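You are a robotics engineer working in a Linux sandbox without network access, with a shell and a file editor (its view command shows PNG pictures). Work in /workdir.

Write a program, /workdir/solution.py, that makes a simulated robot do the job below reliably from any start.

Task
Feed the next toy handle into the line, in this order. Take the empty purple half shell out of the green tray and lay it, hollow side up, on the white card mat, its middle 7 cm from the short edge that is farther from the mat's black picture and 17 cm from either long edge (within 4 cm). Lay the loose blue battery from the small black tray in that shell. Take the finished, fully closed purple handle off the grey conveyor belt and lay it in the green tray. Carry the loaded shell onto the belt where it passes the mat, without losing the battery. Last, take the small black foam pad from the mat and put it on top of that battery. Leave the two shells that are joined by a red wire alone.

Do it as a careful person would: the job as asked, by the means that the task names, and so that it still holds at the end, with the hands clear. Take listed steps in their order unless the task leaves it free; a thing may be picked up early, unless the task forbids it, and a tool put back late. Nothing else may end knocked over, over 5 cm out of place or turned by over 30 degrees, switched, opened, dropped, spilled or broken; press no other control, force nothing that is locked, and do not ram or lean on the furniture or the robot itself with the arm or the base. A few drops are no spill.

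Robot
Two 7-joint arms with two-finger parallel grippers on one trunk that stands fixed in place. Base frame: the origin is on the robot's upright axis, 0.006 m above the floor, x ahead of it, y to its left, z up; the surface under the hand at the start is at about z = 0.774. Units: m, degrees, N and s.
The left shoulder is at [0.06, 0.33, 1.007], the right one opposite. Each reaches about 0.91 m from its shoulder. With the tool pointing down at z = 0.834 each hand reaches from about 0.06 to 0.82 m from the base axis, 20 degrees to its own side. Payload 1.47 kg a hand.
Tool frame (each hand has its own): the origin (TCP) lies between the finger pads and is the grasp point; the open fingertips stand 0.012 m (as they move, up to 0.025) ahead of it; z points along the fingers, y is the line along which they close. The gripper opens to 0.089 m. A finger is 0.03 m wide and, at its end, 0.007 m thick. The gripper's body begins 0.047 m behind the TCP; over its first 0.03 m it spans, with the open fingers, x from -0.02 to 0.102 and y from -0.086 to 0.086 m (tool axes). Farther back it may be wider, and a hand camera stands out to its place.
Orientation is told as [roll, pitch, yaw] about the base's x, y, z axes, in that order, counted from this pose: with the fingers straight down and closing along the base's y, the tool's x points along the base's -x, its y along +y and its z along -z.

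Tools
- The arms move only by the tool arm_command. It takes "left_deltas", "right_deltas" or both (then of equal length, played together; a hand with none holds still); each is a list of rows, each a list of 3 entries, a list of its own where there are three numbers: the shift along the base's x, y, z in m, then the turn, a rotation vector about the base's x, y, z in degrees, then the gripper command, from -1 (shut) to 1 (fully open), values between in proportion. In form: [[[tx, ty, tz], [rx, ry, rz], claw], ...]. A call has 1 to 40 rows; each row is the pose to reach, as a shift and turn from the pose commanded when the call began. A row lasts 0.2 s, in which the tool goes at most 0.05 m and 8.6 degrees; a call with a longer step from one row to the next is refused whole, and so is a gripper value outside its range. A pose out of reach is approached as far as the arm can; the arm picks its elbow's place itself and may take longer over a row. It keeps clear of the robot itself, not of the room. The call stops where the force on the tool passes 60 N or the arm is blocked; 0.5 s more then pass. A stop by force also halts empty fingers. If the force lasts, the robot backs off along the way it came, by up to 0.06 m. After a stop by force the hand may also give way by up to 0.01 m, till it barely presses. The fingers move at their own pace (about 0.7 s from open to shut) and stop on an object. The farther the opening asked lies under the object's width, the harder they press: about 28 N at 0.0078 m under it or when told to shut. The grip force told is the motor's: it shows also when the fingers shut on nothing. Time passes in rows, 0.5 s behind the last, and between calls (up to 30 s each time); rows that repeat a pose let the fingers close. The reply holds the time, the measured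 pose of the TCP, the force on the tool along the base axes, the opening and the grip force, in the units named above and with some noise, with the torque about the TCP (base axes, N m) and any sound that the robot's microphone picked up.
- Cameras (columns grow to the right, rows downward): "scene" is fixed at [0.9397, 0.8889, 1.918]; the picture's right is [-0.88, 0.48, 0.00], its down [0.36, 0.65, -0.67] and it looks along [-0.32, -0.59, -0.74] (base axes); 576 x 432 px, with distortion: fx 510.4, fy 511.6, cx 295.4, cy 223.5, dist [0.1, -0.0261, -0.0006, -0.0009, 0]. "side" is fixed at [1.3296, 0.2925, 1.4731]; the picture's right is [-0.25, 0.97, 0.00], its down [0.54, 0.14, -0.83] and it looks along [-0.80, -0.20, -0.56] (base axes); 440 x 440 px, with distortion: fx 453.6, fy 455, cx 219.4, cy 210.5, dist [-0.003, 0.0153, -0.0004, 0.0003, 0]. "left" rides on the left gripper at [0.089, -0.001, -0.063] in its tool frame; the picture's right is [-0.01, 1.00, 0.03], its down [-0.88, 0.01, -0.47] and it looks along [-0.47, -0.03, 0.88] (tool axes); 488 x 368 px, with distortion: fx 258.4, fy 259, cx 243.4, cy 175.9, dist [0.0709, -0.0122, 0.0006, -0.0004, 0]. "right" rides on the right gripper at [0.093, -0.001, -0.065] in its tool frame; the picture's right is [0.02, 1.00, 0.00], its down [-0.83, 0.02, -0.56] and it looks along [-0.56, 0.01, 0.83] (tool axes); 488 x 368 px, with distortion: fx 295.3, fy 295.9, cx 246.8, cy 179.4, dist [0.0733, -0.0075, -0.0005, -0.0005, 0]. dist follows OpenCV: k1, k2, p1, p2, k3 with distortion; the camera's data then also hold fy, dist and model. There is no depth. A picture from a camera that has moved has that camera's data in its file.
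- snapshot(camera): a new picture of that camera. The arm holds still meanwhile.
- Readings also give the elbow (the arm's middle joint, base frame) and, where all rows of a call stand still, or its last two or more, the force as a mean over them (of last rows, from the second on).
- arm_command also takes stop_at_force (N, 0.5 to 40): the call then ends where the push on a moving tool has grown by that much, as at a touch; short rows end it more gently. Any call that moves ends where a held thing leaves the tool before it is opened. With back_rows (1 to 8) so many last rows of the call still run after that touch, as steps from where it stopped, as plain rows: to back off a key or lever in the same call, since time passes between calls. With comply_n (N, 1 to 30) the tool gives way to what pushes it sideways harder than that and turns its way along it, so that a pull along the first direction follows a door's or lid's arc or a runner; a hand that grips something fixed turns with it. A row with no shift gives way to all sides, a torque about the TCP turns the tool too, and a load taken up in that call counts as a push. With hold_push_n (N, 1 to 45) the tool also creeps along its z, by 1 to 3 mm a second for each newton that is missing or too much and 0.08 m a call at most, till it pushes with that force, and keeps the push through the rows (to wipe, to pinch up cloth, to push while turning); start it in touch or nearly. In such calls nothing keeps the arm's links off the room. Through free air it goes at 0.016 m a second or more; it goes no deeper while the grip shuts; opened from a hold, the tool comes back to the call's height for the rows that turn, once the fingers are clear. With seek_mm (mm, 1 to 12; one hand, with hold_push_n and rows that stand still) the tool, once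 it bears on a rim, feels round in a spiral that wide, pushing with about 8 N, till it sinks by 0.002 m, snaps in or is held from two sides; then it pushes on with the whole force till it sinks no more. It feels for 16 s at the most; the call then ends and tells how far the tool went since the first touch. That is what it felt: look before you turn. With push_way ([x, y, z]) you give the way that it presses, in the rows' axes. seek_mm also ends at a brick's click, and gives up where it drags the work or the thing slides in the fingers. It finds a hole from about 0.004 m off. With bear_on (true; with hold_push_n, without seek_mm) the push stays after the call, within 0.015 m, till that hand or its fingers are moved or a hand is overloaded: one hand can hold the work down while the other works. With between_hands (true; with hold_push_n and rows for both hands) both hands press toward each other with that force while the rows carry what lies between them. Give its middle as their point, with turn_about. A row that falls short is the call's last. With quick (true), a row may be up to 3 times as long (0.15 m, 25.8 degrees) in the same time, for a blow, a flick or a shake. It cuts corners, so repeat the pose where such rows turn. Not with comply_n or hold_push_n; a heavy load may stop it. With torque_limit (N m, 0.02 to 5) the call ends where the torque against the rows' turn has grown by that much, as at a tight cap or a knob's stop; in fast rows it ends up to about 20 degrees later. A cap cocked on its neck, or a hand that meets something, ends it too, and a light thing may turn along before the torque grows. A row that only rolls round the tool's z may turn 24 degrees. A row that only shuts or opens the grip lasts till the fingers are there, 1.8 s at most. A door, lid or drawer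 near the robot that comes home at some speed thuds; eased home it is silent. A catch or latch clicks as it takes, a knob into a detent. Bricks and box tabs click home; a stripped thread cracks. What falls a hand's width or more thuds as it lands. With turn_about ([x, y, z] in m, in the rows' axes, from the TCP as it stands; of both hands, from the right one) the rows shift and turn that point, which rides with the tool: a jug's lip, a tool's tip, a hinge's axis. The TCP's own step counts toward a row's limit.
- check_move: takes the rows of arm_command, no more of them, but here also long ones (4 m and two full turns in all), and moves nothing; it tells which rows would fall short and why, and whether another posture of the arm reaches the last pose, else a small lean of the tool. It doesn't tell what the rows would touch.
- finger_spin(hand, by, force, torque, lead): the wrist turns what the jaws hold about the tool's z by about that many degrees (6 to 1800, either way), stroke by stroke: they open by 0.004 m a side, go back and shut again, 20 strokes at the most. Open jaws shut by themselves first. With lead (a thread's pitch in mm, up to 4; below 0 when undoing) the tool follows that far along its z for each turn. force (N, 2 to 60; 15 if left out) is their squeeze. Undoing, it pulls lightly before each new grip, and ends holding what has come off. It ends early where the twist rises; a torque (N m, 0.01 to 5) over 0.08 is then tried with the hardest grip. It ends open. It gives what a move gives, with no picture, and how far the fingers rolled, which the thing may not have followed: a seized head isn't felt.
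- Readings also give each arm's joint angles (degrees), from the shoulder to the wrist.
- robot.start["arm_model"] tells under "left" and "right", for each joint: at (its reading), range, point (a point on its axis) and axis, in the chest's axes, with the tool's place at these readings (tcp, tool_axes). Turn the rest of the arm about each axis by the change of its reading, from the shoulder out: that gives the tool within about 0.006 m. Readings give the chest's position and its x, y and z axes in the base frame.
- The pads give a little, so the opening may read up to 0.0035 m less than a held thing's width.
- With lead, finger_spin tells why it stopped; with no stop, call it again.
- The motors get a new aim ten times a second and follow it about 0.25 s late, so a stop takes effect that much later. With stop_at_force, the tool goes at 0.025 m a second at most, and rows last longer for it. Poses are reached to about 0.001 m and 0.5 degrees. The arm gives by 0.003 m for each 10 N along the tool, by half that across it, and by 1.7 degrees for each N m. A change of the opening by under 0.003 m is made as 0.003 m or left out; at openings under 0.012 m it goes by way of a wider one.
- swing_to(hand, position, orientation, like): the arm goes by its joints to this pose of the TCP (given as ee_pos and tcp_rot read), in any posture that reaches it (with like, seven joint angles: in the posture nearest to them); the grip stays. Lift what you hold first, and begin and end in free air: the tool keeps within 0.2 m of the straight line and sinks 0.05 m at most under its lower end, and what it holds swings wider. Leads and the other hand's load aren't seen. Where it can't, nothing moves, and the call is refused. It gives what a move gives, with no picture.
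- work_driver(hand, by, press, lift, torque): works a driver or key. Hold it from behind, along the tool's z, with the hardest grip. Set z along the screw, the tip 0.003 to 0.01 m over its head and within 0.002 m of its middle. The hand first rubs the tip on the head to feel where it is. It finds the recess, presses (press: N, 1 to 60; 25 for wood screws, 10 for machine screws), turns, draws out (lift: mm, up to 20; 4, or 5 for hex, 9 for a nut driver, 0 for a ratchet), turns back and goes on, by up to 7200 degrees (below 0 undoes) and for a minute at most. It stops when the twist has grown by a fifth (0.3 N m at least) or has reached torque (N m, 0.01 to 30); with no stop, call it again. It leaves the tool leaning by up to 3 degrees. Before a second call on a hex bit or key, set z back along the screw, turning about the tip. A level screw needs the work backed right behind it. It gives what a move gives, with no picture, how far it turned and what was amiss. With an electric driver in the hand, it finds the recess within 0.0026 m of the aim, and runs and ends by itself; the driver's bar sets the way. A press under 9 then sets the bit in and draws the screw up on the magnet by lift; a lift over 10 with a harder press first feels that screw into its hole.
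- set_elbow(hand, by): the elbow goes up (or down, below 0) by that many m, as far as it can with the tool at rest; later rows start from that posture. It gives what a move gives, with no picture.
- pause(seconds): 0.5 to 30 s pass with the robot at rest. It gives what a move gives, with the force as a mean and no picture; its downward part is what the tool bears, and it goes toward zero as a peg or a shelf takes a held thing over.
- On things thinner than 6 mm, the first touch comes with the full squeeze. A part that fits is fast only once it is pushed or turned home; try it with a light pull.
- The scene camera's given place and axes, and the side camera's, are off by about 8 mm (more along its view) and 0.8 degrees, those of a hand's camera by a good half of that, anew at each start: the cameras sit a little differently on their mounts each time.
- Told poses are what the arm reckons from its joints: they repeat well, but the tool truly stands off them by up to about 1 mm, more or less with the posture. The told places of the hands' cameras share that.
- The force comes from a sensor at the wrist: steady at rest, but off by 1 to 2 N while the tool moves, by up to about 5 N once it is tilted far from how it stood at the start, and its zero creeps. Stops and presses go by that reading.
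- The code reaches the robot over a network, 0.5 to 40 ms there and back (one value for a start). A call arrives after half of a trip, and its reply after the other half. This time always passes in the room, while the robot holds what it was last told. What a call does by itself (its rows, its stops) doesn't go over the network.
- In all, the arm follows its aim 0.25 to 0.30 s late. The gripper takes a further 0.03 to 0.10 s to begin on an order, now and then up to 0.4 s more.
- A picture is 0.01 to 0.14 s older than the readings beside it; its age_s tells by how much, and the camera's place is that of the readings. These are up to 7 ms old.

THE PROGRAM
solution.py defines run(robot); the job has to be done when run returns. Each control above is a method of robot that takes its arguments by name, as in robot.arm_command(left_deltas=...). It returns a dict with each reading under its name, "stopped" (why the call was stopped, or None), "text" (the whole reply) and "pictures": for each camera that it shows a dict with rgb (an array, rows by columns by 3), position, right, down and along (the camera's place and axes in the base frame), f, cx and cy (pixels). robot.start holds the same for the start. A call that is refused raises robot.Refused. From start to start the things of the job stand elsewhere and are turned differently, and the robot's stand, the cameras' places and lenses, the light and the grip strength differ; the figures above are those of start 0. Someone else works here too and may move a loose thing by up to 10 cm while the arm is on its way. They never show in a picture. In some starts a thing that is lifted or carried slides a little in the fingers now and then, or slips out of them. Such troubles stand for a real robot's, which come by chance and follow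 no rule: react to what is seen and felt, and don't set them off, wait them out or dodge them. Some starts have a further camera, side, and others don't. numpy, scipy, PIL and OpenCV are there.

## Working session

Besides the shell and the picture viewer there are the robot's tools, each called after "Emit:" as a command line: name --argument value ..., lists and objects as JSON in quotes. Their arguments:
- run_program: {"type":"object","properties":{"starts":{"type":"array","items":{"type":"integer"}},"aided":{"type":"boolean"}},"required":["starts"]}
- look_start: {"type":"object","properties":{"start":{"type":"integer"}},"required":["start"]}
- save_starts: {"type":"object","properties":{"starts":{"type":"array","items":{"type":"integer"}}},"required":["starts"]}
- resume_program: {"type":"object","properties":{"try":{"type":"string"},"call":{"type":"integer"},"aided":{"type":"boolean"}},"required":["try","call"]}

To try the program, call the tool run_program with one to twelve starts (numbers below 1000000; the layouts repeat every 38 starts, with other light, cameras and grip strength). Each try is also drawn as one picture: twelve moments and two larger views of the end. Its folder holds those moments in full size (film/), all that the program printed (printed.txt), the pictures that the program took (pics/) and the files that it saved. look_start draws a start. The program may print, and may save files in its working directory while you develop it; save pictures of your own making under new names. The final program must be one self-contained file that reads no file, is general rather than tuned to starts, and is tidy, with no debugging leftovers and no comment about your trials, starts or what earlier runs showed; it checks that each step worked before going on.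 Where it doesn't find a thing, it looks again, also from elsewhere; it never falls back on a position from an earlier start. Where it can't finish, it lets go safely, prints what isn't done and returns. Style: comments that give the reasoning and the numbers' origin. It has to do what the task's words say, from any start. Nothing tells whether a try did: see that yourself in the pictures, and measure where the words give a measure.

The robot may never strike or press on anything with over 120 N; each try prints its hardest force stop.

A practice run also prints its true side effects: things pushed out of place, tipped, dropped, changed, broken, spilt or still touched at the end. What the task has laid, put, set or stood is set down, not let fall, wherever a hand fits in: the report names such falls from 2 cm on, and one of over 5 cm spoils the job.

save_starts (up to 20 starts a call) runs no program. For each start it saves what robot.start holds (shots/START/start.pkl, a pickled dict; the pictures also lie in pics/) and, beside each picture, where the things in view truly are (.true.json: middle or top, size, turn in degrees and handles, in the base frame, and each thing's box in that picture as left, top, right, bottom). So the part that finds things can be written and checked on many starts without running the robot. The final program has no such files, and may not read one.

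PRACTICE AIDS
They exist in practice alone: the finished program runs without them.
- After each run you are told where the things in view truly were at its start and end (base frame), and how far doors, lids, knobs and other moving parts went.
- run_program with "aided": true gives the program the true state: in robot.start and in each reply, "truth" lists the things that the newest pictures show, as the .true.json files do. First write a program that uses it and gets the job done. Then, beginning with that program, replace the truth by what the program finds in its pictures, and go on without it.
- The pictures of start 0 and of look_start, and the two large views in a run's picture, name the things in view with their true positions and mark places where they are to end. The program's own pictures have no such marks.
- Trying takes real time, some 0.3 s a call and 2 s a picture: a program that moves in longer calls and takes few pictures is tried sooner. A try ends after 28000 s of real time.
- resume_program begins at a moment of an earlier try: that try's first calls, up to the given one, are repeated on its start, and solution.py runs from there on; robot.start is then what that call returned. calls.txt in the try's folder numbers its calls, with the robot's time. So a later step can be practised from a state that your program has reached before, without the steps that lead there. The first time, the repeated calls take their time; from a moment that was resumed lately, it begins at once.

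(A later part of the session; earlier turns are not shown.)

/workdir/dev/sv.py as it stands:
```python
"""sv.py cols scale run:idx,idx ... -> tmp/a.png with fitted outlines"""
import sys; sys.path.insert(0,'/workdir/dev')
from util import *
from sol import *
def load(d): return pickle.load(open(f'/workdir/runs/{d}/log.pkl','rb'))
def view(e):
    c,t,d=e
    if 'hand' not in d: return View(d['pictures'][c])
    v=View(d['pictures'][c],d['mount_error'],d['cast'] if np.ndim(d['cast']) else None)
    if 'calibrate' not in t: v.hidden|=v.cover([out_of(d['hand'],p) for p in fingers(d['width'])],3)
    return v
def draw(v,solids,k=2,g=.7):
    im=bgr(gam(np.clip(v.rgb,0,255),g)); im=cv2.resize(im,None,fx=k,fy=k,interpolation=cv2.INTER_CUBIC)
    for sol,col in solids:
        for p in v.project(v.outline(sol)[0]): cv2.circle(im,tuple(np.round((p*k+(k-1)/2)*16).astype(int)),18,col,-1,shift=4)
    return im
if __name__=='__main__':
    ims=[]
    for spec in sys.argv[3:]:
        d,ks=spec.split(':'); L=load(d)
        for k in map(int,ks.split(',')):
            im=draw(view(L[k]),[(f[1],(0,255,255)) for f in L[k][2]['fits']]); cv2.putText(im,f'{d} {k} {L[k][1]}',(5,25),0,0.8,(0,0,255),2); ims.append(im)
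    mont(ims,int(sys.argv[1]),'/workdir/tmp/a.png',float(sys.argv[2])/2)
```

Emit:
run_program --starts '[3812,3815,3820,3821,3822,3823,3824,3825,3826,3827]'

```text
start 3812: the program ran to its end; ended at 286 s after 184 calls; force stops 0; side effects: none; picture: runs/032_start3812/film.png
truly, at the start (base frame, m): spare back shell middle [0.411, -0.355, 0.797], turned 87.0 degrees; card mat top [0.384, 0.241, 0.789], turned -89.0 degrees; spare battery middle [0.384, -0.059, 0.797], turned 85.0 degrees; finished handle number eleven middle [0.73, 0.081, 0.804], turned -78.0 degrees; shell tray top [0.429, -0.297, 0.789], turned 87.0 degrees; conveyor belt top [0.709, 0.193, 0.787], turned -90.0 degrees; foam pad middle [0.428, 0.334, 0.795]; toy handle number one power button middle [0.41, 0.168, 0.812], slid to -0.0 (shut 0.0, open 0.001); toy handle number one mode button middle [0.395, 0.167, 0.811], slid to -0.0 (shut 0.0, open 0.001); wire tool rest middle [0.421, -0.155, 0.814], turned -88.0 degrees; toy handle number one plus button middle [0.382, 0.166, 0.811], slid to -0.0 (shut 0.0, open 0.001); toy handle number one minus button middle [0.369, 0.165, 0.81], slid to -0.0 (shut 0.0, open 0.001); front shell middle [0.388, 0.167, 0.801], turned -86.0 degrees; battery middle [0.403, 0.212, 0.8], turned -82.0 degrees; toy handle number one middle [0.391, 0.211, 0.797], turned -82.0 degrees; battery lead middle [0.365, 0.188, 0.799]
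truly, at the end (base frame, m): spare back shell middle [0.703, 0.197, 0.794], turned 2.0 degrees; card mat top [0.384, 0.241, 0.789], turned -89.0 degrees; spare battery middle [0.703, 0.209, 0.796], turned 2.0 degrees; finished handle number eleven middle [0.433, -0.298, 0.807], turned -108.0 degrees; shell tray top [0.429, -0.297, 0.789], turned 87.0 degrees; conveyor belt top [0.709, 0.193, 0.787], turned -90.0 degrees; foam pad middle [0.7, 0.212, 0.808]; main switch middle [0.404, -0.655, 0.86], turned to 45.0 degrees (shut -45.0, open 45.0); direction switch middle [0.405, -0.605, 0.86], turned to -30.0 degrees (shut -30.0, open 30.0); speed dial middle [0.405, -0.555, 0.86], turned to 0.0 degrees (shut -90.0, open 90.0); crumpled wad of tape middle [0.257, 0.514, 0.84], turned -18.0 degrees; emergency stop knob middle [0.455, -0.65, 0.871], slid to 0.0 (shut 0.0, open 0.008); round parts dish middle [0.393, 0.756, 0.846], turned -90.0 degrees; foam tray middle [0.396, 0.633, 0.813], turned -87.0 degrees; stop button middle [0.405, -0.5, 0.855], slid to -0.0 (shut 0.0, open 0.004); reset button middle [0.456, -0.535, 0.855], slid to -0.0 (shut 0.0, open 0.004)
truly, parts that move: toy handle number one power button slides from 0 (shut) to 1 (open) mm: -0 at the start, -0 to -0 on the way, -0 at the end; toy handle number one mode button slides from 0 (shut) to 1 (open) mm: -0 at the start, -0 to -0 on the way, -0 at the end; toy handle number one plus button slides from 0 (shut) to 1 (open) mm: -0 at the start, -0 to -0 on the way, -0 at the end; toy handle number one minus button slides from 0 (shut) to 1 (open) mm: -0 at the start, -0 to -0 on the way, -0 at the end; start button slides from 0 (shut) to 4 (open) mm: -0 at the start, -0 to -0 on the way, -0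 at the end; stop button slides from 0 (shut) to 4 (open) mm: -0 at the start, -0 to -0 on the way, -0 at the end; main switch turns from -45 (shut) to 45 (open) degrees: 45 at the start, 45 to 45 on the way, 45 at the end; direction switch turns from -30 (shut) to 30 (open) degrees: -30 at the start, -30 to -30 on the way, -30 at the end
All steps are done.

start 3815: the program ran to its end; ended at 292 s after 184 calls; force stops 0; side effects: none; picture: runs/032_start3815/film.png
truly, at the start (base frame, m): spare back shell middle [0.467, -0.269, 0.788], turned -87.0 degrees; card mat top [0.467, 0.219, 0.78], turned -82.0 degrees; spare battery middle [0.506, -0.078, 0.787], turned 121.0 degrees; finished handle number eleven middle [0.826, 0.122, 0.794], turned -71.0 degrees; shell tray top [0.456, -0.328, 0.78], turned -87.0 degrees; conveyor belt top [0.795, 0.21, 0.777], turned -84.0 degrees; foam pad middle [0.5, 0.317, 0.786]; toy handle number one minus button middle [0.46, 0.142, 0.801], slid to -0.0 (shut 0.0, open 0.001); toy handle number one plus button middle [0.473, 0.144, 0.802], slid to -0.0 (shut 0.0, open 0.001); toy handle number one mode button middle [0.486, 0.147, 0.802], slid to -0.0 (shut 0.0, open 0.001); toy handle number one power button middle [0.501, 0.15, 0.803], slid to -0.0 (shut 0.0, open 0.001); battery lead middle [0.454, 0.164, 0.79]; front shell middle [0.479, 0.146, 0.791], turned -79.0 degrees; battery middle [0.489, 0.193, 0.791], turned -75.0 degrees; toy handle number one middle [0.477, 0.19, 0.787], turned -75.0 degrees; wire tool rest middle [0.559, -0.178, 0.805], turned -88.0 degrees
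truly, at the end (base frame, m): spare back shell middle [0.738, 0.308, 0.785], turned 8.0 degrees; card mat top [0.467, 0.219, 0.78], turned -82.0 degrees; spare battery middle [0.737, 0.318, 0.787], turned -172.0 degrees; finished handle number eleven middle [0.46, -0.329, 0.797], turned -101.0 degrees; shell tray top [0.456, -0.328, 0.78], turned -87.0 degrees; conveyor belt top [0.795, 0.21, 0.777], turned -84.0 degrees; foam pad middle [0.734, 0.321, 0.799]; round parts dish middle [0.415, 0.731, 0.837], turned -84.0 degrees; crumpled wad of tape middle [0.308, 0.475, 0.831], turned -12.0 degrees; foam tray middle [0.432, 0.61, 0.804], turned -81.0 degrees; flat strip of tape middle [0.313, 0.447, 0.78], turned -99.0 degrees; foam tray middle [0.393, 0.858, 0.804], turned -81.0 degrees; front shell middle [0.389, 0.91, 0.817], turned -78.0 degrees; direction switch middle [0.587, -0.618, 0.851], turned to -30.0 degrees (shut -30.0, open 30.0); speed dial middle [0.581, -0.569, 0.851], turned to 0.0 degrees (shut -90.0, open 90.0); main switch middle [0.592, -0.668, 0.851], turned to 45.0 degrees (shut -45.0, open 45.0)
truly, parts that move: toy handle number one minus button slides from 0 (shut) to 1 (open) mm: -0 at the start, -0 to -0 on the way, -0 at the end; toy handle number one plus button slides from 0 (shut) to 1 (open) mm: -0 at the start, -0 to -0 on the way, -0 at the end; toy handle number one mode button slides from 0 (shut) to 1 (open) mm: -0 at the start, -0 to -0 on the way, -0 at the end; toy handle number one power button slides from 0 (shut) to 1 (open) mm: -0 at the start, -0 to -0 on the way, -0 at the end; start button slides from 0 (shut) to 4 (open) mm: -0 at the start, -0 to -0 on the way, -0 at the end; direction switch turns from -30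 (shut) to 30 (open) degrees: -30 at the start, -30 to -30 on the way, -30 at the end; speed dial turns from -90 (shut) to 90 (open) degrees: 0 at the start, 0 to 0 on the way, 0 at the end; main switch turns from -45 (shut) to 45 (open) degrees: 45 at the start, 45 to 45 on the way, 45 at the end
All steps are done.

start 3820: the program ran to its end; ended at 197 s after 134 calls; force stops 0; side effects: none; picture: runs/032_start3820/film.png
truly, at the start (base frame, m): spare back shell middle [0.341, -0.372, 0.78], turned 93.0 degrees; card mat top [0.415, 0.227, 0.772], turned -85.0 degrees; spare battery middle [0.427, -0.089, 0.779], turned 135.0 degrees; finished handle number eleven middle [0.783, 0.097, 0.786], turned -52.0 degrees; shell tray top [0.353, -0.313, 0.772], turned 93.0 degrees; conveyor belt top [0.743, 0.2, 0.769], turned -87.0 degrees; foam pad middle [0.453, 0.322, 0.778]; start button middle [0.484, -0.471, 0.838], slid to -0.0 (shut 0.0, open 0.004); shell tray middle [0.353, -0.313, 0.793], turned 93.0 degrees; wire tool rest middle [0.478, -0.167, 0.797], turned -85.0 degrees; stop button middle [0.486, -0.511, 0.838], slid to -0.0 (shut 0.0, open 0.004); toy handle number one minus button middle [0.405, 0.15, 0.793], slid to -0.0 (shut 0.0, open 0.001); toy handle number one plus button middle [0.418, 0.152, 0.794], slid to -0.0 (shut 0.0, open 0.001); toy handle number one mode button middle [0.431, 0.154, 0.794], slid to -0.0 (shut 0.0, open 0.001); toy handle number one power button middle [0.446, 0.156, 0.795], slid to -0.0 (shut 0.0, open 0.001); front shell middle [0.424, 0.153, 0.783], turned -82.0 degrees
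truly, at the end (base frame, m): spare back shell middle [0.435, 0.038, 0.779], turned 96.0 degrees; card mat top [0.415, 0.227, 0.772], turned -85.0 degrees; spare battery middle [0.424, 0.037, 0.781], turned 96.0 degrees; finished handle number eleven middle [0.356, -0.315, 0.789], turned -115.0 degrees; shell tray top [0.353, -0.313, 0.772], turned 93.0 degrees; conveyor belt top [0.743, 0.2, 0.769], turned -87.0 degrees; foam pad middle [0.453, 0.322, 0.778]; round parts dish middle [0.389, 0.741, 0.829], turned -87.0 degrees; crumpled wad of tape middle [0.27, 0.491, 0.823], turned -15.0 degrees; foam tray middle [0.4, 0.619, 0.796], turned -84.0 degrees; direction switch middle [0.492, -0.616, 0.843], turned to -30.0 degrees (shut -30.0, open 30.0); main switch middle [0.495, -0.666, 0.843], turned to 45.0 degrees (shut -45.0, open 45.0); speed dial middle [0.489, -0.566, 0.843], turned to 0.0 degrees (shut -90.0, open 90.0); stop button middle [0.486, -0.511, 0.838], slid to -0.0 (shut 0.0, open 0.004); emergency stop knob middle [0.546, -0.658, 0.854], slid to 0.0 (shut 0.0, open 0.008); flat strip of tape middle [0.273, 0.463, 0.772], turned -102.0 degrees
truly, parts that move: start button slides from 0 (shut) to 4 (open) mm: -0 at the start, -0 to -0 on the way, -0 at the end; stop button slides from 0 (shut) to 4 (open) mm: -0 at the start, -0 to -0 on the way, -0 at the end; toy handle number one minus button slides from 0 (shut) to 1 (open) mm: -0 at the start, -0 to -0 on the way, -0 at the end; toy handle number one plus button slides from 0 (shut) to 1 (open) mm: -0 at the start, -0 to -0 on the way, -0 at the end; toy handle number one mode button slides from 0 (shut) to 1 (open) mm: -0 at the start, -0 to -0 on the way, -0 at the end; toy handle number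 one power button slides from 0 (shut) to 1 (open) mm: -0 at the start, -0 to -0 on the way, -0 at the end; reset button slides from 0 (shut) to 4 (open) mm: -0 at the start, -0 to -0 on the way, -0 at the end; speed dial turns from -90 (shut) to 90 (open) degrees: 0 at the start, 0 to 0 on the way, 0 at the end
Trying again: the right arm was held up
Trying again: no hand reaches the belt
Trying again: no hand reaches the belt
Trying again: no hand reaches the belt
Trying again: no hand reaches the belt
Trying again: no hand reaches the belt
Trying again: no hand reaches the belt
Trying again: no hand reaches the belt
Trying again: no hand reaches the belt
Trying again: no hand reaches the belt
Not done: carry the loaded shell onto the belt; put the foam pad on the battery

start 3821: the program ran to its end; ended at 277 s after 183 calls; force stops 0; side effects: none; picture: runs/032_start3821/film.png
truly, at the start (base frame, m): spare back shell middle [0.486, -0.379, 0.798], turned 94.0 degrees; card mat top [0.405, 0.23, 0.79], turned -87.0 degrees; spare battery middle [0.414, -0.085, 0.798], turned 113.0 degrees; finished handle number eleven middle [0.757, 0.1, 0.805], turned -43.0 degrees; shell tray top [0.495, -0.319, 0.791], turned 94.0 degrees; conveyor belt top [0.731, 0.191, 0.788], turned -89.0 degrees; foam pad middle [0.446, 0.324, 0.796]; toy handle number one power button middle [0.433, 0.158, 0.813], slid to -0.0 (shut 0.0, open 0.001); toy handle number one mode button middle [0.418, 0.156, 0.813], slid to -0.0 (shut 0.0, open 0.001); toy handle number one plus button middle [0.405, 0.155, 0.812], slid to -0.0 (shut 0.0, open 0.001); toy handle number one minus button middle [0.392, 0.153, 0.811], slid to -0.0 (shut 0.0, open 0.001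); start button middle [0.448, -0.47, 0.856], slid to -0.0 (shut 0.0, open 0.004); shell tray middle [0.495, -0.319, 0.811], turned 94.0 degrees; front shell middle [0.411, 0.155, 0.802], turned -84.0 degrees; battery lead middle [0.387, 0.175, 0.8]; battery middle [0.425, 0.201, 0.802], turned -80.0 degrees
truly, at the end (base frame, m): spare back shell middle [0.725, 0.248, 0.795], turned 3.0 degrees; card mat top [0.405, 0.23, 0.79], turned -87.0 degrees; spare battery middle [0.723, 0.262, 0.797], turned 3.0 degrees; finished handle number eleven middle [0.502, -0.32, 0.808], turned -85.0 degrees; shell tray top [0.495, -0.319, 0.791], turned 94.0 degrees; conveyor belt top [0.731, 0.191, 0.788], turned -89.0 degrees; foam pad middle [0.722, 0.262, 0.81]; round parts dish middle [0.398, 0.744, 0.847], turned -89.0 degrees; crumpled wad of tape middle [0.27, 0.499, 0.842], turned -17.0 degrees; speed dial middle [0.45, -0.565, 0.862], turned to 0.0 degrees (shut -90.0, open 90.0); foam tray middle [0.405, 0.622, 0.814], turned -86.0 degrees; stop button middle [0.448, -0.51, 0.856], slid to -0.0 (shut 0.0, open 0.004); reset button middle [0.5, -0.544, 0.856], slid to -0.0 (shut 0.0, open 0.004); start button middle [0.448, -0.47, 0.856], slid to -0.0 (shut 0.0, open 0.004); flat strip of tape middle [0.272, 0.47, 0.791], turned -104.0 degrees; foam tray middle [0.387, 0.873, 0.814], turned -86.0 degrees
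truly, parts that move: toy handle number one power button slides from 0 (shut) to 1 (open) mm: -0 at the start, -0 to -0 on the way, -0 at the end; toy handle number one mode button slides from 0 (shut) to 1 (open) mm: -0 at the start, -0 to -0 on the way, -0 at the end; toy handle number one plus button slides from 0 (shut) to 1 (open) mm: -0 at the start, -0 to -0 on the way, -0 at the end; toy handle number one minus button slides from 0 (shut) to 1 (open) mm: -0 at the start, -0 to -0 on the way, -0 at the end; start button slides from 0 (shut) to 4 (open) mm: -0 at the start, -0 to -0 on the way, -0 at the end; stop button slides from 0 (shut) to 4 (open) mm: -0 at the start, -0 to -0 on the way, -0 at the end; speed dial turns from -90 (shut) to 90 (open) degrees: 0 at the start, 0 to 0 on the way, 0 at the end; reset button slides from 0 (shut) to 4 (open) mm: -0 at the start, -0 to -0 on the way, -0 at the end
All steps are done.

start 3822: the program ran to its end; ended at 300 s after 195 calls; force stops 0; side effects: none; picture: runs/032_start3822/film.png
truly, at the start (base frame, m): spare back shell middle [0.342, -0.359, 0.789], turned 172.0 degrees; card mat top [0.394, 0.249, 0.781], turned -87.0 degrees; spare battery middle [0.414, -0.045, 0.789], turned -95.0 degrees; finished handle number eleven middle [0.754, 0.113, 0.796], turned -75.0 degrees; shell tray top [0.286, -0.337, 0.782], turned 172.0 degrees; conveyor belt top [0.721, 0.211, 0.779], turned -89.0 degrees; foam pad middle [0.436, 0.343, 0.787]; toy handle number one power button middle [0.423, 0.177, 0.804], slid to -0.0 (shut 0.0, open 0.001); toy handle number one mode button middle [0.408, 0.176, 0.804], slid to -0.0 (shut 0.0, open 0.001); toy handle number one plus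 button middle [0.394, 0.174, 0.803], slid to -0.0 (shut 0.0, open 0.001); toy handle number one minus button middle [0.381, 0.173, 0.802], slid to -0.0 (shut 0.0, open 0.001); front shell middle [0.401, 0.175, 0.793], turned -84.0 degrees; battery middle [0.414, 0.221, 0.793], turned -80.0 degrees; battery lead middle [0.377, 0.195, 0.791]; toy handle number one middle [0.403, 0.219, 0.789], turned -80.0 degrees; start button middle [0.437, -0.451, 0.847], slid to -0.0 (shut 0.0, open 0.004)
truly, at the end (base frame, m): spare back shell middle [0.718, 0.217, 0.786], turned 3.0 degrees; card mat top [0.394, 0.249, 0.781], turned -87.0 degrees; spare battery middle [0.718, 0.229, 0.788], turned 3.0 degrees; finished handle number eleven middle [0.285, -0.34, 0.799], turned 172.0 degrees; shell tray top [0.286, -0.337, 0.782], turned 172.0 degrees; conveyor belt top [0.721, 0.211, 0.779], turned -89.0 degrees; foam pad middle [0.717, 0.231, 0.801]; crumpled wad of tape middle [0.259, 0.518, 0.833], turned -17.0 degrees; main switch middle [0.441, -0.646, 0.853], turned to 45.0 degrees (shut -45.0, open 45.0); direction switch middle [0.44, -0.596, 0.853], turned to -30.0 degrees (shut -30.0, open 30.0); round parts dish middle [0.388, 0.764, 0.838], turned -89.0 degrees; speed dial middle [0.439, -0.546, 0.853], turned to 0.0 degrees (shut -90.0, open 90.0); foam tray middle [0.394, 0.642, 0.805], turned -86.0 degrees; emergency stop knob middle [0.492, -0.639, 0.863], slid to 0.0 (shut 0.0, open 0.008); stop button middle [0.438, -0.491, 0.847], slid to -0.0 (shut 0.0, open 0.004); flat strip of tape middle [0.262, 0.49, 0.782], turned -104.0 degrees
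truly, parts that move: toy handle number one power button slides from 0 (shut) to 1 (open) mm: -0 at the start, -0 to -0 on the way, -0 at the end; toy handle number one mode button slides from 0 (shut) to 1 (open) mm: -0 at the start, -0 to -0 on the way, -0 at the end; toy handle number one plus button slides from 0 (shut) to 1 (open) mm: -0 at the start, -0 to -0 on the way, -0 at the end; toy handle number one minus button slides from 0 (shut) to 1 (open) mm: -0 at the start, -0 to -0 on the way, -0 at the end; start button slides from 0 (shut) to 4 (open) mm: -0 at the start, -0 to -0 on the way, -0 at the end; stop button slides from 0 (shut) to 4 (open) mm: -0 at the start, -0 to -0 on the way, -0 at the end; reset button slides from 0 (shut) to 4 (open) mm: -0 at the start, -0 to -0 on the way, -0 at the end; speed dial turns from -90 (shut) to 90 (open) degrees: 0 at the start, 0 to 0 on the way, 0 at the end
All steps are done.

start 3823: the program ran to its end; ended at 266 s after 172 calls; force stops 0; side effects: none; picture: runs/032_start3823/film.png
truly, at the start (base frame, m): spare back shell middle [0.4, -0.263, 0.793], turned -102.0 degrees; card mat top [0.428, 0.23, 0.785], turned -92.0 degrees; spare battery middle [0.409, -0.089, 0.793], turned 81.0 degrees; finished handle number eleven middle [0.754, 0.05, 0.8], turned -81.0 degrees; shell tray top [0.374, -0.317, 0.785], turned -102.0 degrees; conveyor belt top [0.749, 0.16, 0.783], turned -94.0 degrees; foam pad middle [0.478, 0.32, 0.791]; toy handle number one power button middle [0.449, 0.156, 0.808], slid to -0.0 (shut 0.0, open 0.001); toy handle number one mode button middle [0.434, 0.156, 0.807], slid to -0.0 (shut 0.0, open 0.001); toy handle number one plus button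 middle [0.42, 0.156, 0.807], slid to -0.0 (shut 0.0, open 0.001); toy handle number one minus button middle [0.407, 0.155, 0.806], slid to -0.0 (shut 0.0, open 0.001); front shell middle [0.427, 0.156, 0.797], turned -89.0 degrees; battery middle [0.445, 0.2, 0.796], turned -85.0 degrees; battery lead middle [0.405, 0.178, 0.795]; toy handle number one middle [0.433, 0.199, 0.793], turned -85.0 degrees; wire tool rest middle [0.438, -0.168, 0.81], turned -92.0 degrees
truly, at the end (base frame, m): spare back shell middle [0.728, 0.219, 0.79], turned -3.0 degrees; card mat top [0.428, 0.23, 0.785], turned -92.0 degrees; spare battery middle [0.728, 0.231, 0.792], turned 178.0 degrees; finished handle number eleven middle [0.379, -0.317, 0.803], turned -102.0 degrees; shell tray top [0.374, -0.316, 0.785], turned -102.0 degrees; conveyor belt top [0.749, 0.16, 0.783], turned -94.0 degrees; foam pad middle [0.725, 0.232, 0.805]; main switch middle [0.388, -0.665, 0.856], turned to 45.0 degrees (shut -45.0, open 45.0); direction switch middle [0.392, -0.615, 0.856], turned to -30.0 degrees (shut -30.0, open 30.0); speed dial middle [0.395, -0.565, 0.856], turned to 0.0 degrees (shut -90.0, open 90.0); emergency stop knob middle [0.439, -0.664, 0.867], slid to 0.0 (shut 0.0, open 0.008); crumpled wad of tape middle [0.319, 0.511, 0.836], turned -22.0 degrees; stop button middle [0.4, -0.51, 0.851], slid to -0.0 (shut 0.0, open 0.004); reset button middle [0.448, -0.549, 0.851], slid to -0.0 (shut 0.0, open 0.004); start button middle [0.403, -0.47, 0.851], slid to -0.0 (shut 0.0, open 0.004); round parts dish middle [0.471, 0.743, 0.842], turned -94.0 degrees
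truly, parts that move: toy handle number one power button slides from 0 (shut) to 1 (open) mm: -0 at the start, -0 to -0 on the way, -0 at the end; toy handle number one mode button slides from 0 (shut) to 1 (open) mm: -0 at the start, -0 to -0 on the way, -0 at the end; toy handle number one plus button slides from 0 (shut) to 1 (open) mm: -0 at the start, -0 to -0 on the way, -0 at the end; toy handle number one minus button slides from 0 (shut) to 1 (open) mm: -0 at the start, -0 to -0 on the way, -0 at the end; start button slides from 0 (shut) to 4 (open) mm: -0 at the start, -0 to -0 on the way, -0 at the end; stop button slides from 0 (shut) to 4 (open) mm: -0 at the start, -0 to -0 on the way, -0 at the end; main switch turns from -45 (shut) to 45 (open) degrees: 45 at the start, 45 to 45 on the way, 45 at the end; direction switch turns from -30 (shut) to 30 (open) degrees: -30 at the start, -30 to -30 on the way, -30 at the end
All steps are done.

start 3824: the program ran to its end; ended at 176 s after 107 calls; force stops 0; side effects: none; picture: runs/032_start3824/film.png
truly, at the start (base frame, m): spare back shell middle [0.302, -0.276, 0.796], turned -91.0 degrees; card mat top [0.367, 0.225, 0.788], turned -89.0 degrees; spare battery middle [0.356, -0.081, 0.796], turned 73.0 degrees; finished handle number eleven middle [0.713, 0.079, 0.803], turned -50.0 degrees; shell tray top [0.286, -0.334, 0.789], turned -91.0 degrees; conveyor belt top [0.691, 0.172, 0.786], turned -91.0 degrees; foam pad middle [0.413, 0.317, 0.794]; toy handle number one power button middle [0.392, 0.152, 0.811], slid to -0.0 (shut 0.0, open 0.001); toy handle number one mode button middle [0.377, 0.151, 0.811], slid to -0.0 (shut 0.0, open 0.001); toy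 handle number one plus button middle [0.364, 0.15, 0.81], slid to -0.0 (shut 0.0, open 0.001); toy handle number one minus button middle [0.351, 0.149, 0.81], slid to -0.0 (shut 0.0, open 0.001); front shell middle [0.37, 0.15, 0.8], turned -86.0 degrees; battery lead middle [0.347, 0.172, 0.798]; start button middle [0.379, -0.476, 0.854], slid to -0.0 (shut 0.0, open 0.004); battery middle [0.386, 0.196, 0.8], turned -82.0 degrees; toy handle number one middle [0.374, 0.194, 0.796], turned -82.0 degrees
truly, at the end (base frame, m): spare back shell middle [0.302, -0.276, 0.796], turned -91.0 degrees; card mat top [0.367, 0.225, 0.788], turned -89.0 degrees; spare battery middle [0.356, -0.081, 0.796], turned 73.0 degrees; finished handle number eleven middle [0.713, 0.079, 0.803], turned -50.0 degrees; shell tray top [0.286, -0.334, 0.789], turned -91.0 degrees; conveyor belt top [0.691, 0.172, 0.786], turned -91.0 degrees; foam pad middle [0.413, 0.317, 0.794]; main switch middle [0.375, -0.671, 0.86], turned to 45.0 degrees (shut -45.0, open 45.0); direction switch middle [0.376, -0.621, 0.86], turned to -30.0 degrees (shut -30.0, open 30.0); speed dial middle [0.377, -0.571, 0.86], turned to 0.0 degrees (shut -90.0, open 90.0); emergency stop knob middle [0.426, -0.667, 0.87], slid to 0.0 (shut 0.0, open 0.008); round parts dish middle [0.383, 0.739, 0.845], turned -91.0 degrees; stop button middle [0.378, -0.516, 0.854], slid to -0.0 (shut 0.0, open 0.004); crumpled wad of tape middle [0.244, 0.5, 0.84], turned -19.0 degrees; reset button middle [0.428, -0.552, 0.854], slid to -0.0 (shut 0.0, open 0.004); foam tray middle [0.384, 0.617, 0.812], turned -88.0 degrees
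truly, parts that move: toy handle number one power button slides from 0 (shut) to 1 (open) mm: -0 at the start, -0 to -0 on the way, -0 at the end; toy handle number one mode button slides from 0 (shut) to 1 (open) mm: -0 at the start, -0 to -0 on the way, -0 at the end; toy handle number one plus button slides from 0 (shut) to 1 (open) mm: -0 at the start, -0 to -0 on the way, -0 at the end; toy handle number one minus button slides from 0 (shut) to 1 (open) mm: -0 at the start, -0 to -0 on the way, -0 at the end; start button slides from 0 (shut) to 4 (open) mm: -0 at the start, -0 to -0 on the way, -0 at the end; reset button slides from 0 (shut) to 4 (open) mm: -0 at the start, -0 to -0 on the way, -0 at the end; stop button slides from 0 (shut) to 4 (open) mm: -0 at the start, -0 to -0 on the way, -0 at the end; speed dial turns from -90 (shut) to 90 (open) degrees: 0 at the start, 0 to 0 on the way, 0 at the end
Trying again: the left camera doesn't see its fingers
Trying again: the left camera doesn't see its fingers
Trying again: the left camera doesn't see its fingers
Trying again: the left camera doesn't see its fingers
Trying again: the left camera doesn't see its fingers
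Trying again: the left camera doesn't see its fingers
Trying again: the left camera doesn't see its fingers
Trying again: the left camera doesn't see its fingers
Trying again: the left camera doesn't see its fingers
Not done: find the mat and the green tray; lay the empty shell on the mat; lay the battery in the shell; lay the finished handle in the green tray; carry the loaded shell onto the belt; put the foam pad on the battery

start 3825: the program ran to its end; ended at 271 s after 175 calls; force stops 0; side effects: none; picture: runs/032_start3825/film.png
truly, at the start (base frame, m): spare back shell middle [0.479, -0.389, 0.791], turned 93.0 degrees; card mat top [0.409, 0.226, 0.783], turned -82.0 degrees; spare battery middle [0.447, -0.086, 0.79], turned 104.0 degrees; finished handle number eleven middle [0.78, 0.121, 0.797], turned -32.0 degrees; shell tray top [0.491, -0.329, 0.783], turned 93.0 degrees; conveyor belt top [0.737, 0.216, 0.78], turned -84.0 degrees; foam pad middle [0.442, 0.323, 0.788]; toy handle number one power button middle [0.443, 0.157, 0.806], slid to -0.0 (shut 0.0, open 0.001); toy handle number one mode button middle [0.428, 0.154, 0.805], slid to -0.0 (shut 0.0, open 0.001); toy handle number one plus button middle [0.415, 0.151, 0.804], slid to -0.0 (shut 0.0, open 0.001); toy handle number one minus button middle [0.402, 0.149, 0.804], slid to -0.0 (shut 0.0, open 0.001); front shell middle [0.421, 0.152, 0.794], turned -79.0 degrees; battery lead middle [0.396, 0.17, 0.793]; shell tray middle [0.491, -0.329, 0.804], turned 93.0 degrees; battery middle [0.431, 0.2, 0.794], turned -75.0 degrees; toy handle number one middle [0.419, 0.196, 0.79], turned -75.0 degrees
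truly, at the end (base frame, m): spare back shell middle [0.727, 0.273, 0.788], turned 8.0 degrees; card mat top [0.409, 0.226, 0.783], turned -82.0 degrees; spare battery middle [0.725, 0.286, 0.789], turned 9.0 degrees; finished handle number eleven middle [0.496, -0.328, 0.8], turned -73.0 degrees; shell tray top [0.491, -0.329, 0.783], turned 93.0 degrees; conveyor belt top [0.737, 0.216, 0.78], turned -84.0 degrees; foam pad middle [0.723, 0.287, 0.802]; round parts dish middle [0.357, 0.738, 0.839], turned -84.0 degrees; foam tray middle [0.374, 0.617, 0.807], turned -81.0 degrees; crumpled wad of tape middle [0.25, 0.482, 0.834], turned -12.0 degrees; direction switch middle [0.529, -0.611, 0.854], turned to -30.0 degrees (shut -30.0, open 30.0); main switch middle [0.534, -0.661, 0.854], turned to 45.0 degrees (shut -45.0, open 45.0); speed dial middle [0.523, -0.562, 0.854], turned to 0.0 degrees (shut -90.0, open 90.0); flat strip of tape middle [0.255, 0.454, 0.783], turned -99.0 degrees; foam tray middle [0.335, 0.865, 0.807], turned -81.0 degrees; stop button middle [0.517, -0.507, 0.849], slid to -0.0 (shut 0.0, open 0.004)
truly, parts that move: toy handle number one power button slides from 0 (shut) to 1 (open) mm: -0 at the start, -0 to -0 on the way, -0 at the end; toy handle number one mode button slides from 0 (shut) to 1 (open) mm: -0 at the start, -0 to -0 on the way, -0 at the end; toy handle number one plus button slides from 0 (shut) to 1 (open) mm: -0 at the start, -0 to -0 on the way, -0 at the end; toy handle number one minus button slides from 0 (shut) to 1 (open) mm: -0 at the start, -0 to -0 on the way, -0 at the end; start button slides from 0 (shut) to 4 (open) mm: -0 at the start, -0 to -0 on the way, -0 at the end; stop button slides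 from 0 (shut) to 4 (open) mm: -0 at the start, -0 to -0 on the way, -0 at the end; speed dial turns from -90 (shut) to 90 (open) degrees: 0 at the start, 0 to 0 on the way, 0 at the end; direction switch turns from -30 (shut) to 30 (open) degrees: -30 at the start, -30 to -30 on the way, -30 at the end
All steps are done.

start 3826: the program ran to its end; ended at 288 s after 183 calls; force stops 0; side effects: none; picture: runs/032_start3826/film.png
truly, at the start (base frame, m): spare back shell middle [0.246, -0.314, 0.782], turned -14.0 degrees; card mat top [0.46, 0.245, 0.774], turned -94.0 degrees; spare battery middle [0.426, -0.058, 0.781], turned 91.0 degrees; finished handle number eleven middle [0.807, 0.067, 0.788], turned -75.0 degrees; shell tray top [0.299, -0.342, 0.774], turned -14.0 degrees; conveyor belt top [0.78, 0.168, 0.771], turned -96.0 degrees; foam pad middle [0.513, 0.334, 0.779]; toy handle number one plus button middle [0.451, 0.171, 0.795], slid to -0.0 (shut 0.0, open 0.001); toy handle number one minus button middle [0.438, 0.171, 0.795], slid to -0.0 (shut 0.0, open 0.001); toy handle number one mode button middle [0.465, 0.17, 0.796], slid to -0.0 (shut 0.0, open 0.001); toy handle number one power button middle [0.48, 0.17, 0.797], slid to -0.0 (shut 0.0, open 0.001); front shell middle [0.458, 0.17, 0.785], turned -91.0 degrees; battery lead middle [0.436, 0.193, 0.784]; battery middle [0.477, 0.215, 0.785], turned -87.0 degrees; toy handle number one middle [0.465, 0.214, 0.781], turned -87.0 degrees; wire tool rest middle [0.463, -0.156, 0.799], turned -95.0 degrees
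truly, at the end (base frame, m): spare back shell middle [0.732, 0.228, 0.779], turned 176.0 degrees; card mat top [0.46, 0.245, 0.774], turned -94.0 degrees; spare battery middle [0.732, 0.215, 0.78], turned 176.0 degrees; finished handle number eleven middle [0.298, -0.347, 0.791], turned 166.0 degrees; shell tray top [0.299, -0.342, 0.774], turned -14.0 degrees; conveyor belt top [0.78, 0.168, 0.771], turned -96.0 degrees; foam pad middle [0.733, 0.213, 0.793]; main switch middle [0.401, -0.649, 0.845], turned to 45.0 degrees (shut -45.0, open 45.0); direction switch middle [0.406, -0.599, 0.845], turned to -30.0 degrees (shut -30.0, open 30.0); emergency stop knob middle [0.452, -0.649, 0.855], slid to 0.0 (shut 0.0, open 0.008); speed dial middle [0.411, -0.549, 0.845], turned to 0.0 degrees (shut -90.0, open 90.0); crumpled wad of tape middle [0.358, 0.528, 0.825], turned -24.0 degrees; stop button middle [0.416, -0.495, 0.84], slid to -0.0 (shut 0.0, open 0.004); reset button middle [0.463, -0.534, 0.84], slid to -0.0 (shut 0.0, open 0.004); start button middle [0.42, -0.455, 0.84], slid to -0.0 (shut 0.0, open 0.004); flat strip of tape middle [0.357, 0.5, 0.774], turned -111.0 degrees
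truly, parts that move: toy handle number one plus button slides from 0 (shut) to 1 (open) mm: -0 at the start, -0 to -0 on the way, -0 at the end; toy handle number one minus button slides from 0 (shut) to 1 (open) mm: -0 at the start, -0 to -0 on the way, -0 at the end; toy handle number one mode button slides from 0 (shut) to 1 (open) mm: -0 at the start, -0 to -0 on the way, -0 at the end; toy handle number one power button slides from 0 (shut) to 1 (open) mm: -0 at the start, -0 to -0 on the way, -0 at the end; start button slides from 0 (shut) to 4 (open) mm: -0 at the start, -0 to -0 on the way, -0 at the end; stop button slides from 0 (shut) to 4 (open) mm: -0 at the start, -0 to -0 on the way, -0 at the end; reset button slides from 0 (shut) to 4 (open) mm: -0 at the start, -0 to -0 on the way, -0 at the end; speed dial turns from -90 (shut) to 90 (open) degrees: 0 at the start, 0 to 0 on the way, 0 at the end
All steps are done.

start 3827: the program ran to its end; ended at 299 s after 189 calls; force stops 0; side effects: none; picture: runs/032_start3827/film.png
truly, at the start (base frame, m): spare back shell middle [0.371, -0.24, 0.78], turned -98.0 degrees; card mat top [0.453, 0.25, 0.772], turned -92.0 degrees; spare battery middle [0.43, -0.048, 0.78], turned 86.0 degrees; finished handle number eleven middle [0.786, 0.075, 0.787], turned -54.0 degrees; shell tray top [0.349, -0.296, 0.772], turned -98.0 degrees; conveyor belt top [0.775, 0.183, 0.77], turned -94.0 degrees; foam pad middle [0.503, 0.34, 0.778]; toy handle number one minus button middle [0.433, 0.175, 0.793], slid to -0.0 (shut 0.0, open 0.001); toy handle number one plus button middle [0.447, 0.175, 0.794], slid to -0.0 (shut 0.0, open 0.001); toy handle number one mode button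 middle [0.46, 0.176, 0.794], slid to -0.0 (shut 0.0, open 0.001); toy handle number one power button middle [0.475, 0.176, 0.795], slid to -0.0 (shut 0.0, open 0.001); front shell middle [0.453, 0.176, 0.784], turned -89.0 degrees; battery lead middle [0.431, 0.198, 0.782]; toy handle number one middle [0.459, 0.219, 0.78], turned -85.0 degrees; battery middle [0.471, 0.22, 0.783], turned -85.0 degrees; crumpled wad of tape middle [0.328, 0.003, 0.774], turned -132.0 degrees
truly, at the end (base frame, m): spare back shell middle [0.736, 0.293, 0.777], turned -2.0 degrees; card mat top [0.453, 0.25, 0.772], turned -92.0 degrees; spare battery middle [0.738, 0.304, 0.779], turned 178.0 degrees; finished handle number eleven middle [0.353, -0.299, 0.79], turned -126.0 degrees; shell tray top [0.349, -0.296, 0.772], turned -98.0 degrees; conveyor belt top [0.775, 0.183, 0.77], turned -94.0 degrees; foam pad middle [0.736, 0.308, 0.792]; main switch middle [0.421, -0.645, 0.843], turned to 45.0 degrees (shut -45.0, open 45.0); direction switch middle [0.424, -0.595, 0.843], turned to -30.0 degrees (shut -30.0, open 30.0); crumpled wad of tape middle [0.343, 0.53, 0.823], turned -22.0 degrees; emergency stop knob middle [0.472, -0.644, 0.854], slid to 0.0 (shut 0.0, open 0.008); speed dial middle [0.427, -0.545, 0.843], turned to 0.0 degrees (shut -90.0, open 90.0); stop button middle [0.431, -0.491, 0.838], slid to -0.0 (shut 0.0, open 0.004); reset button middle [0.48, -0.529, 0.838], slid to -0.0 (shut 0.0, open 0.004); flat strip of tape middle [0.342, 0.502, 0.773], turned -109.0 degrees; round parts dish middle [0.492, 0.763, 0.829], turned -94.0 degrees
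truly, parts that move: toy handle number one minus button slides from 0 (shut) to 1 (open) mm: -0 at the start, -0 to -0 on the way, -0 at the end; toy handle number one plus button slides from 0 (shut) to 1 (open) mm: -0 at the start, -0 to -0 on the way, -0 at the end; toy handle number one mode button slides from 0 (shut) to 1 (open) mm: -0 at the start, -0 to -0 on the way, -0 at the end; toy handle number one power button slides from 0 (shut) to 1 (open) mm: -0 at the start, -0 to -0 on the way, -0 at the end; start button slides from 0 (shut) to 4 (open) mm: -0 at the start, -0 to -0 on the way, -0 at the end; stop button slides from 0 (shut) to 4 (open) mm: -0 at the start, -0 to -0 on the way, -0 at the end; reset button slides from 0 (shut) to 4 (open) mm: -0 at the start, -0 to -0 on the way, -0 at the end; speed dial turns from -90 (shut) to 90 (open) degrees: 0 at the start, 0 to 0 on the way, 0 at the end
All steps are done.
```

```bash
cd /workdir && dev/key 032 3; echo; head -30 runs/032_start3824/log.txt | cut -c1-150; grep -n -e 'mat' -e 'KEY' -e 'fingertips' runs/032_start3820/log.txt | cut -c1-200 | head -30; grep -h fingertips runs/0{24,29,32}_*/log.txt | awk '{print $4}' | sort | uniq -c | head -20
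```

```text
== 032_start3812: survey:T@67 shell_to_:T@114 battery_t:T@158 handle_to:T@197 shell_to_:T@243 pad_to_ba:T@280 stand_bac:T@286 
== 032_start3815: survey:T@68 shell_to_:T@115 battery_t:T@158 handle_to:T@201 shell_to_:T@251 pad_to_ba:T@286 stand_bac:T@292 
== 032_start3820: survey:T@62 shell_to_:T@108 battery_t:T@150 handle_to:T@190 shell_to_:F@190 stand_bac:T@197 
121:  stopped in row 3 (right hand): the held thing left the tool; the commanded pose is now the measured one
122:KEY PRINT Trying again: the right arm was held up
193:KEY PRINT Trying again: no hand reaches the belt
== 032_start3821: survey:T@66 shell_to_:T@114 battery_t:T@155 handle_to:T@185 shell_to_:T@235 pad_to_ba:T@271 stand_bac:T@277 
== 032_start3822: survey:T@63 shell_to_:T@124 battery_t:T@180 handle_to:T@211 shell_to_:T@258 pad_to_ba:T@294 stand_bac:T@299 
== 032_start3823: survey:T@65 shell_to_:T@112 battery_t:T@138 handle_to:T@178 shell_to_:T@223 pad_to_ba:T@260 stand_bac:T@266 
== 032_start3824: survey:F@170 stand_bac:T@175 
21:KEY PRINT Trying again: the left camera doesn't see its fingers
36:KEY PRINT Trying again: the left camera doesn't see its fingers
51:KEY PRINT Trying again: the left camera doesn't see its fingers
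== 032_start3825: survey:T@64 shell_to_:T@113 battery_t:T@139 handle_to:T@173 shell_to_:T@228 pad_to_ba:T@265 stand_bac:T@270 
== 032_start3826: survey:T@65 shell_to_:T@126 battery_t:T@168 handle_to:T@198 shell_to_:T@246 pad_to_ba:T@282 stand_bac:T@287 
== 032_start3827: survey:T@64 shell_to_:T@132 battery_t:T@172 handle_to:T@212 shell_to_:T@258 pad_to_ba:T@294 stand_bac:T@299 

snap 0 left __init__/__init__
snap 1 right __init__/__init__
  l 4.9 n 21 [0.4151, 0.1903, 1.0487] [-24   0   0] w 0.0887 0.0 F [-0.1, -0.4, 0.4] q [ 17 -19   3 123   1  76  -3]  
  l 6.3 n 4 [0.4197, 0.2064, 1.0472] [0 0 0] w 0.0887 0.0 F [-0.4, -0.3, 0.8] q [ 13 -19   5 123   2  76  18]  
  l 9.5 n 13 [0.2795, 0.651, 1.0473] [0 0 0] w 0.0887 0.1 F [0.1, -0.4, 0.1] q [ -2 -26 -44 121 -18  79 -39]  
  r 14.2 n 21 [0.4378, -0.3306, 1.043] [23  0  0] w 0.0887 0.0 F [0.2, 0.4, 0.4] q [ 62 -33 -48 123 -24  81  -1]  
  r 15.6 n 4 [0.4199, -0.3298, 1.0472] [0 0 0] w 0.0887 0.0 F [0.0, 0.7, -0.1] q [ 54 -34 -42 126 -22  82  21]  
  r 18.2 n 10 [0.2796, -0.6501, 1.0467] [0 0 0] w 0.0887 0.0 F [0.2, 0.2, 0.3] q [ 35 -56 -58 118 -45  98 -14]  
snap 2 scene survey/find/wide_views/fixed_views
    search mat 0.63 [0.34 0.2 ] 0.52 [0.356 0.456] 0.40 [ 0.332 -0.056]
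  swing [-1.6, -26.3, -44.1, 121.0, -18.1, 79.1, -38.8] -> 20.7 [0.4996, 0.3311, 1.0469] [1.6, -7.8, -1.6, 112.4, -0.3, 75.3, 0.1] 
  l 23.1 n 5 [0.4249, 0.2266, 1.1309] [0 0 0] w 0.0887 0.0 F [0.1, 0.2, 0.4] q [  7 -18   7 108   2  90  14]  
snap 3 left survey/find/look
    search mat 0.66 [0.364 0.216]
    fit mat q 0.89 [0.3632 0.2218 0.7741] [91.   0.1  0.1]
  l 25.6 n 9 [0.3666, 0.0319, 0.884] [1 0 0] w 0.0887 0.0 F [-0.1, -0.1, 0.8] q [ 17  -2  27 133   1  48  44]  
  l 26.6 n 2 [0.3672, 0.0319, 0.8446] [1 0 0] w 0.0887 0.1 F [-0.1, 0.0, 0.1] q [ 17   3  27 136  -2  42  46]  
  l 28.0 n 2 [0.3671, 0.032, 0.8445] [1 0 0] w 0.0397 0.1 F [-0.2, -0.1, 0.0] q [ 17   3  27 136  -2  42  47]  
snap 4 left survey/calibrate
    fit fingertips q 0.43 [0.452  0.0303 0.8995] [-88.6  -3.5 151.6]
KEY PRINT Trying again: the left camera doesn't see its fingers
  l 29.2 n 3 [0.3664, 0.0323, 0.8841] [1 0 0] w 0.0397 0.0 F [-0.2, 0.1, 0.3] q [ 17  -2  27 133   1  48  44]  
  l 31.3 n 7 [0.4204, 0.1813, 1.047] [0 0 0] w 0.0397 0.2 F [-0.2, -0.1, 0.3] q [  8 -18  12 122   4  76  19]  
  l 34.7 n 14 [0.2803, 0.6504, 1.0469] [0 0 0] w 0.0397 0.0 F [0.5, 0.0, 0.4] q [-11 -23 -37 121 -14  78 -43]  
  swing [-10.9, -22.9, -37.2, 121.3, -13.8, 77.7, -43.0] -> 36.3 [0.5002, 0.3285, 1.0466] [0.9, -7.4, -0.6, 111.9, -0.2, 75.7, 0.2] 
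  l 37.9 n 5 [0.4471, 0.2496, 1.1311] [1 0 0] w 0.0397 0.1 F [0.3, 0.1, 0.4] q [  5 -15   6 105   1  89  12]  
  l 39.3 n 2 [0.447, 0.2497, 1.1307] [1 0 0] w 0.0887 0.1 F [0.3, 0.1, 0.5] q [  5 -15   6 105   1  89  12]  
snap 5 left survey/find/look
    search mat 0.65 [0.363 0.214]
    fit mat q 0.83 [0.3655 0.2235 0.7743] [90.8  0.1 -0.2]
10:    search mat 0.63 [0.404 0.224] 0.56 [0.364 0.496] 0.37 [-0.068 -0.52 ]
14:    search mat 0.63 [0.428 0.216]
15:    fit mat q 0.68 [0.4206 0.2216 0.7737] [95.2 -0.1 -1.3]
16:    fit mat q 0.57 [0.4203 0.229  0.7738] [-84.7   0.    0.7]
17:    fit mat q 0.90 [0.4188 0.2267 0.7635] [95.4  0.4 -0.3]
22:    fit fingertips q 0.70 [0.5303 0.0393 0.8908] [-87.1  -3.4 153.2]
31:    search mat 0.65 [0.419 0.219]
32:    fit mat q 0.86 [0.4173 0.227  0.7725] [95.4  0.1 -0.1]
40:    fit fingertips q 0.67 [0.5276 0.0458 0.9115] [-86.5  -1.8 149.4]
53:KEY STEP survey True t 62.2
55:snap 9 right shell_to_mat/find/wide_views/look
58:snap 10 right shell_to_mat/find/look
65:snap 11 right shell_to_mat/bring_shell/draw_shell/hover
77:snap 12 right shell_to_mat/find/look
84:snap 13 right shell_to_mat/bring_shell/take/hover
99:snap 14 right shell_to_mat/find/look
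103:KEY STEP shell_to_mat True t 108.2
121:  r 124.8 n 4 [0.4275, -0.0913, 0.8265] [7 0 0] w 0.008 0.0 F [0.1, 0.5, -0.1] q [ 22   7  11 134  -2  39  27]  KEY stopped in row 3 (right hand): the held thing left the tool; the commanded pose 
122:KEY PRINT Trying again: the right arm was held up
156:KEY STEP battery_to_shell True t 150.6
192:KEY STEP handle_to_tray True t 190.1
193:KEY PRINT Trying again: no hand reaches the belt
194:KEY PRINT Trying again: no hand reaches the belt
195:KEY PRINT Trying again: no hand reaches the belt
196:KEY PRINT Trying again: no hand reaches the belt
197:KEY PRINT Trying again: no hand reaches the belt
198:KEY PRINT Trying again: no hand reaches the belt
199:KEY PRINT Trying again: no hand reaches the belt
200:KEY PRINT Trying again: no hand reaches the belt
201:KEY PRINT Trying again: no hand reaches the belt
      1 0.41
      1 0.42
      2 0.43
      3 0.44
      2 0.45
      2 0.64
      3 0.65
      3 0.66
      2 0.67
      7 0.68
      3 0.69
     11 0.70
      7 0.71
      4 0.72
      1 0.73
      1 0.74
      2 0.76
      2 0.77
      1 0.78
      1 0.80
```

```bash
cd /workdir && dev/lg 032_start3820 104,156 170; python3 dev/sv.py 2 1.3 032_start3824:4 032_start3820:4,16,17
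```

```text
 r 110.7 n 6 [.4318 -.1335 .9811] [0 0 0] w .0888 .1 F [.1 .5 -.2] 
snap 15 right battery_to_shell/find/wide_views/look
 search battery .57 [ .428 -.089] .26 [ .412 -.108] .23 [ .442 -.07 ]
 r 112.8 n 7 [.427 -.0863 .9036] [45 0 0] w .0888 .1 F [.1 .3 -.1] 
snap 16 right battery_to_shell/find/look
 search battery .78 [ .426 -.091] .37 [ .444 -.074] .35 [ .407 -.109]
 fit battery q .98 [ .4277 -.0883 .7793] [44.4 . . ]
 search black tray .81 [ .453 -.088] .30 [ .396 -.095]
 fit black tray q .91 [ .4545 -.0872 .7882] [ 7.4 -. . ]
 r 114.0 n 3 [.4271 -.0881 .8615] [44 0 0] w .0888 .1 F [.0 .3 -.1] 
snap 17 right battery_to_shell/draw_battery/hover
 fit battery q .95 [ .4277 -.0886 .7794] [44.1 . .1]
 r 116.0 n 2 [.4272 -.088 .8617] [44 0 0] w .0084 .1 F [.2 .3 -.1] 
 r 118.7 n 11 [.4268 -.0883 .8168] [44 0 0] w .0084 .1 F [.2 .4 -.2] T 
 r 121.3 n 12 [.428 -.0876 .8103] [44 0 0] w .0 6.4 F [.4 .4 3.3] T TOUCH
 r 122.2 n 2 [.4279 -.0877 .8102] [44 0 0] w .0 6.2 F [.5 .3 3.8] 
 r 123.9 n 6 [.4278 -.0911 .8103] [7 0 0] w .0 6.7 F [.2 .3 4.1] T 
 r 124.8 n 4 [.4275 -.0913 .8265] [7 0 0] w .008 .0 F [.1 .5 -.1] KEY stopped in row 3 (right hand): the held thing left the tool; the commanded pose is now the measured 
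KEY PRINT Trying again: the right arm was held up
 r 126.2 n 4 [.4274 -.0911 .8822] [7 0 0] w .008 .0 F [.1 .3 -.1] 
 r 127.1 n 2 [.4285 -.0885 .9037] [7 0 0] w .008 .0 F [.5 .3 -.2] 
 r 128.6 n 2 [.4285 -.0885 .9036] [7 0 0] w .0888 .1 F [.3 .3 -.1] 
snap 18 right battery_to_shell/find/look
 search battery .73 [ .424 -.092] .38 [ .448 -.089] .34 [ .4 -.095]
 fit battery q .98 [ .4273 -.0916 .7793] [ 7.1 . -. ]
 search black tray .82 [ .459 -.085] .35 [ .402 -.098]
 fit black tray q .83 [ .4547 -.0878 .7882] [ 7.6 -.1 . ]
 r 129.8 n 3 [.4273 -.0913 .8445] [7 0 0] w .0888 .0 F [.2 .3 .2] 
snap 19 right battery_to_shell/bring/take/hover
 fit battery q .96 [ .4271 -.092 .7795] [7.2 . . ]
 r 131.4 n 2 [.4272 -.0913 .8446] [7 0 0] w .0208 .1 F [.0 .5 -.1] 
 r 132.3 n 2 [.4272 -.0921 .8404] [7 0 0] w .0208 .0 F [.1 .2 -.1] 
 r 134.8 n 10 [.4268 -.0923 .7996] [7 0 0] w .0208 .1 F [-.2 .6 .0] T 
 r 135.9 n 2 [.4268 -.0923 .7996] [7 0 0] w .0141 24.6 F [-.2 .6 .0] 
 r 137.3 n 4 [.4271 -.0923 .8422] [7 0 0] w .0141 24.1 F [.0 .2 -.4] 
 r 139.1 n 6 [.4234 .0379 .8557] [6 0 0] w .0141 23.3 F [.0 .4 -.2] 
snap 20 right battery_to_shell/bring/lay_in_shell/home_in
 fit battery q .87 [.4236 .0379 .8354] [ 5.9 -.2 .1]
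 fit shell q .97 [.4356 .0383 .789 ] [-174.4 -2.4 -. ]
 r 140.3 n 3 [.4237 .0372 .8254] [5 0 0] w .0141 23.7 F [.2 .4 -.1] 
 r 142.2 n 7 [.4238 .0371 .8162] [5 0 0] w .0141 24.2 F [.0 .2 -.1] T 
 r 143.3 n 2 [.4238 .037 .8161] [5 0 0] w .0168 .1 F [.1 .2 .1] 
 r 144.9 n 5 [.4237 .037 .8461] [5 0 0] w .0168 .1 F [-.1 .4 -.2] 
 r 146.0 n 3 [.4236 .0373 .8824] [5 0 0] w .0168 .0 F [.1 .5 -.1] 
 r 149.1 n 13 [.4294 .0653 .9606] [96 0 0] w .0168 .0 F [.1 .3 -.3] 
 r 150.6 n 2 [.4293 .0654 .9605] [96 0 0] w .0888 .1 F [.1 .4 -.2] 
snap 21 right battery_to_shell/battery_in_shell/find/look
 search shell .82 [.432 .038] .63 [.421 .154] .31 [.518 .053]
 fit shell q .97 [.4347 .039 .7889] [-174.3 -2.5 -.1]
 search battery .54 [.422 .038] .24 [.446 .042] .24 [.398 .035]
 fit battery q .99 [.4233 .0378 .7822] [-174.3 -.9 -.1]
 LIES battery_in_shell (array([11.2 -. -7.2]) array([-. 1.6 -. ]))
KEY STEP battery_to_shell True t 150.6
```

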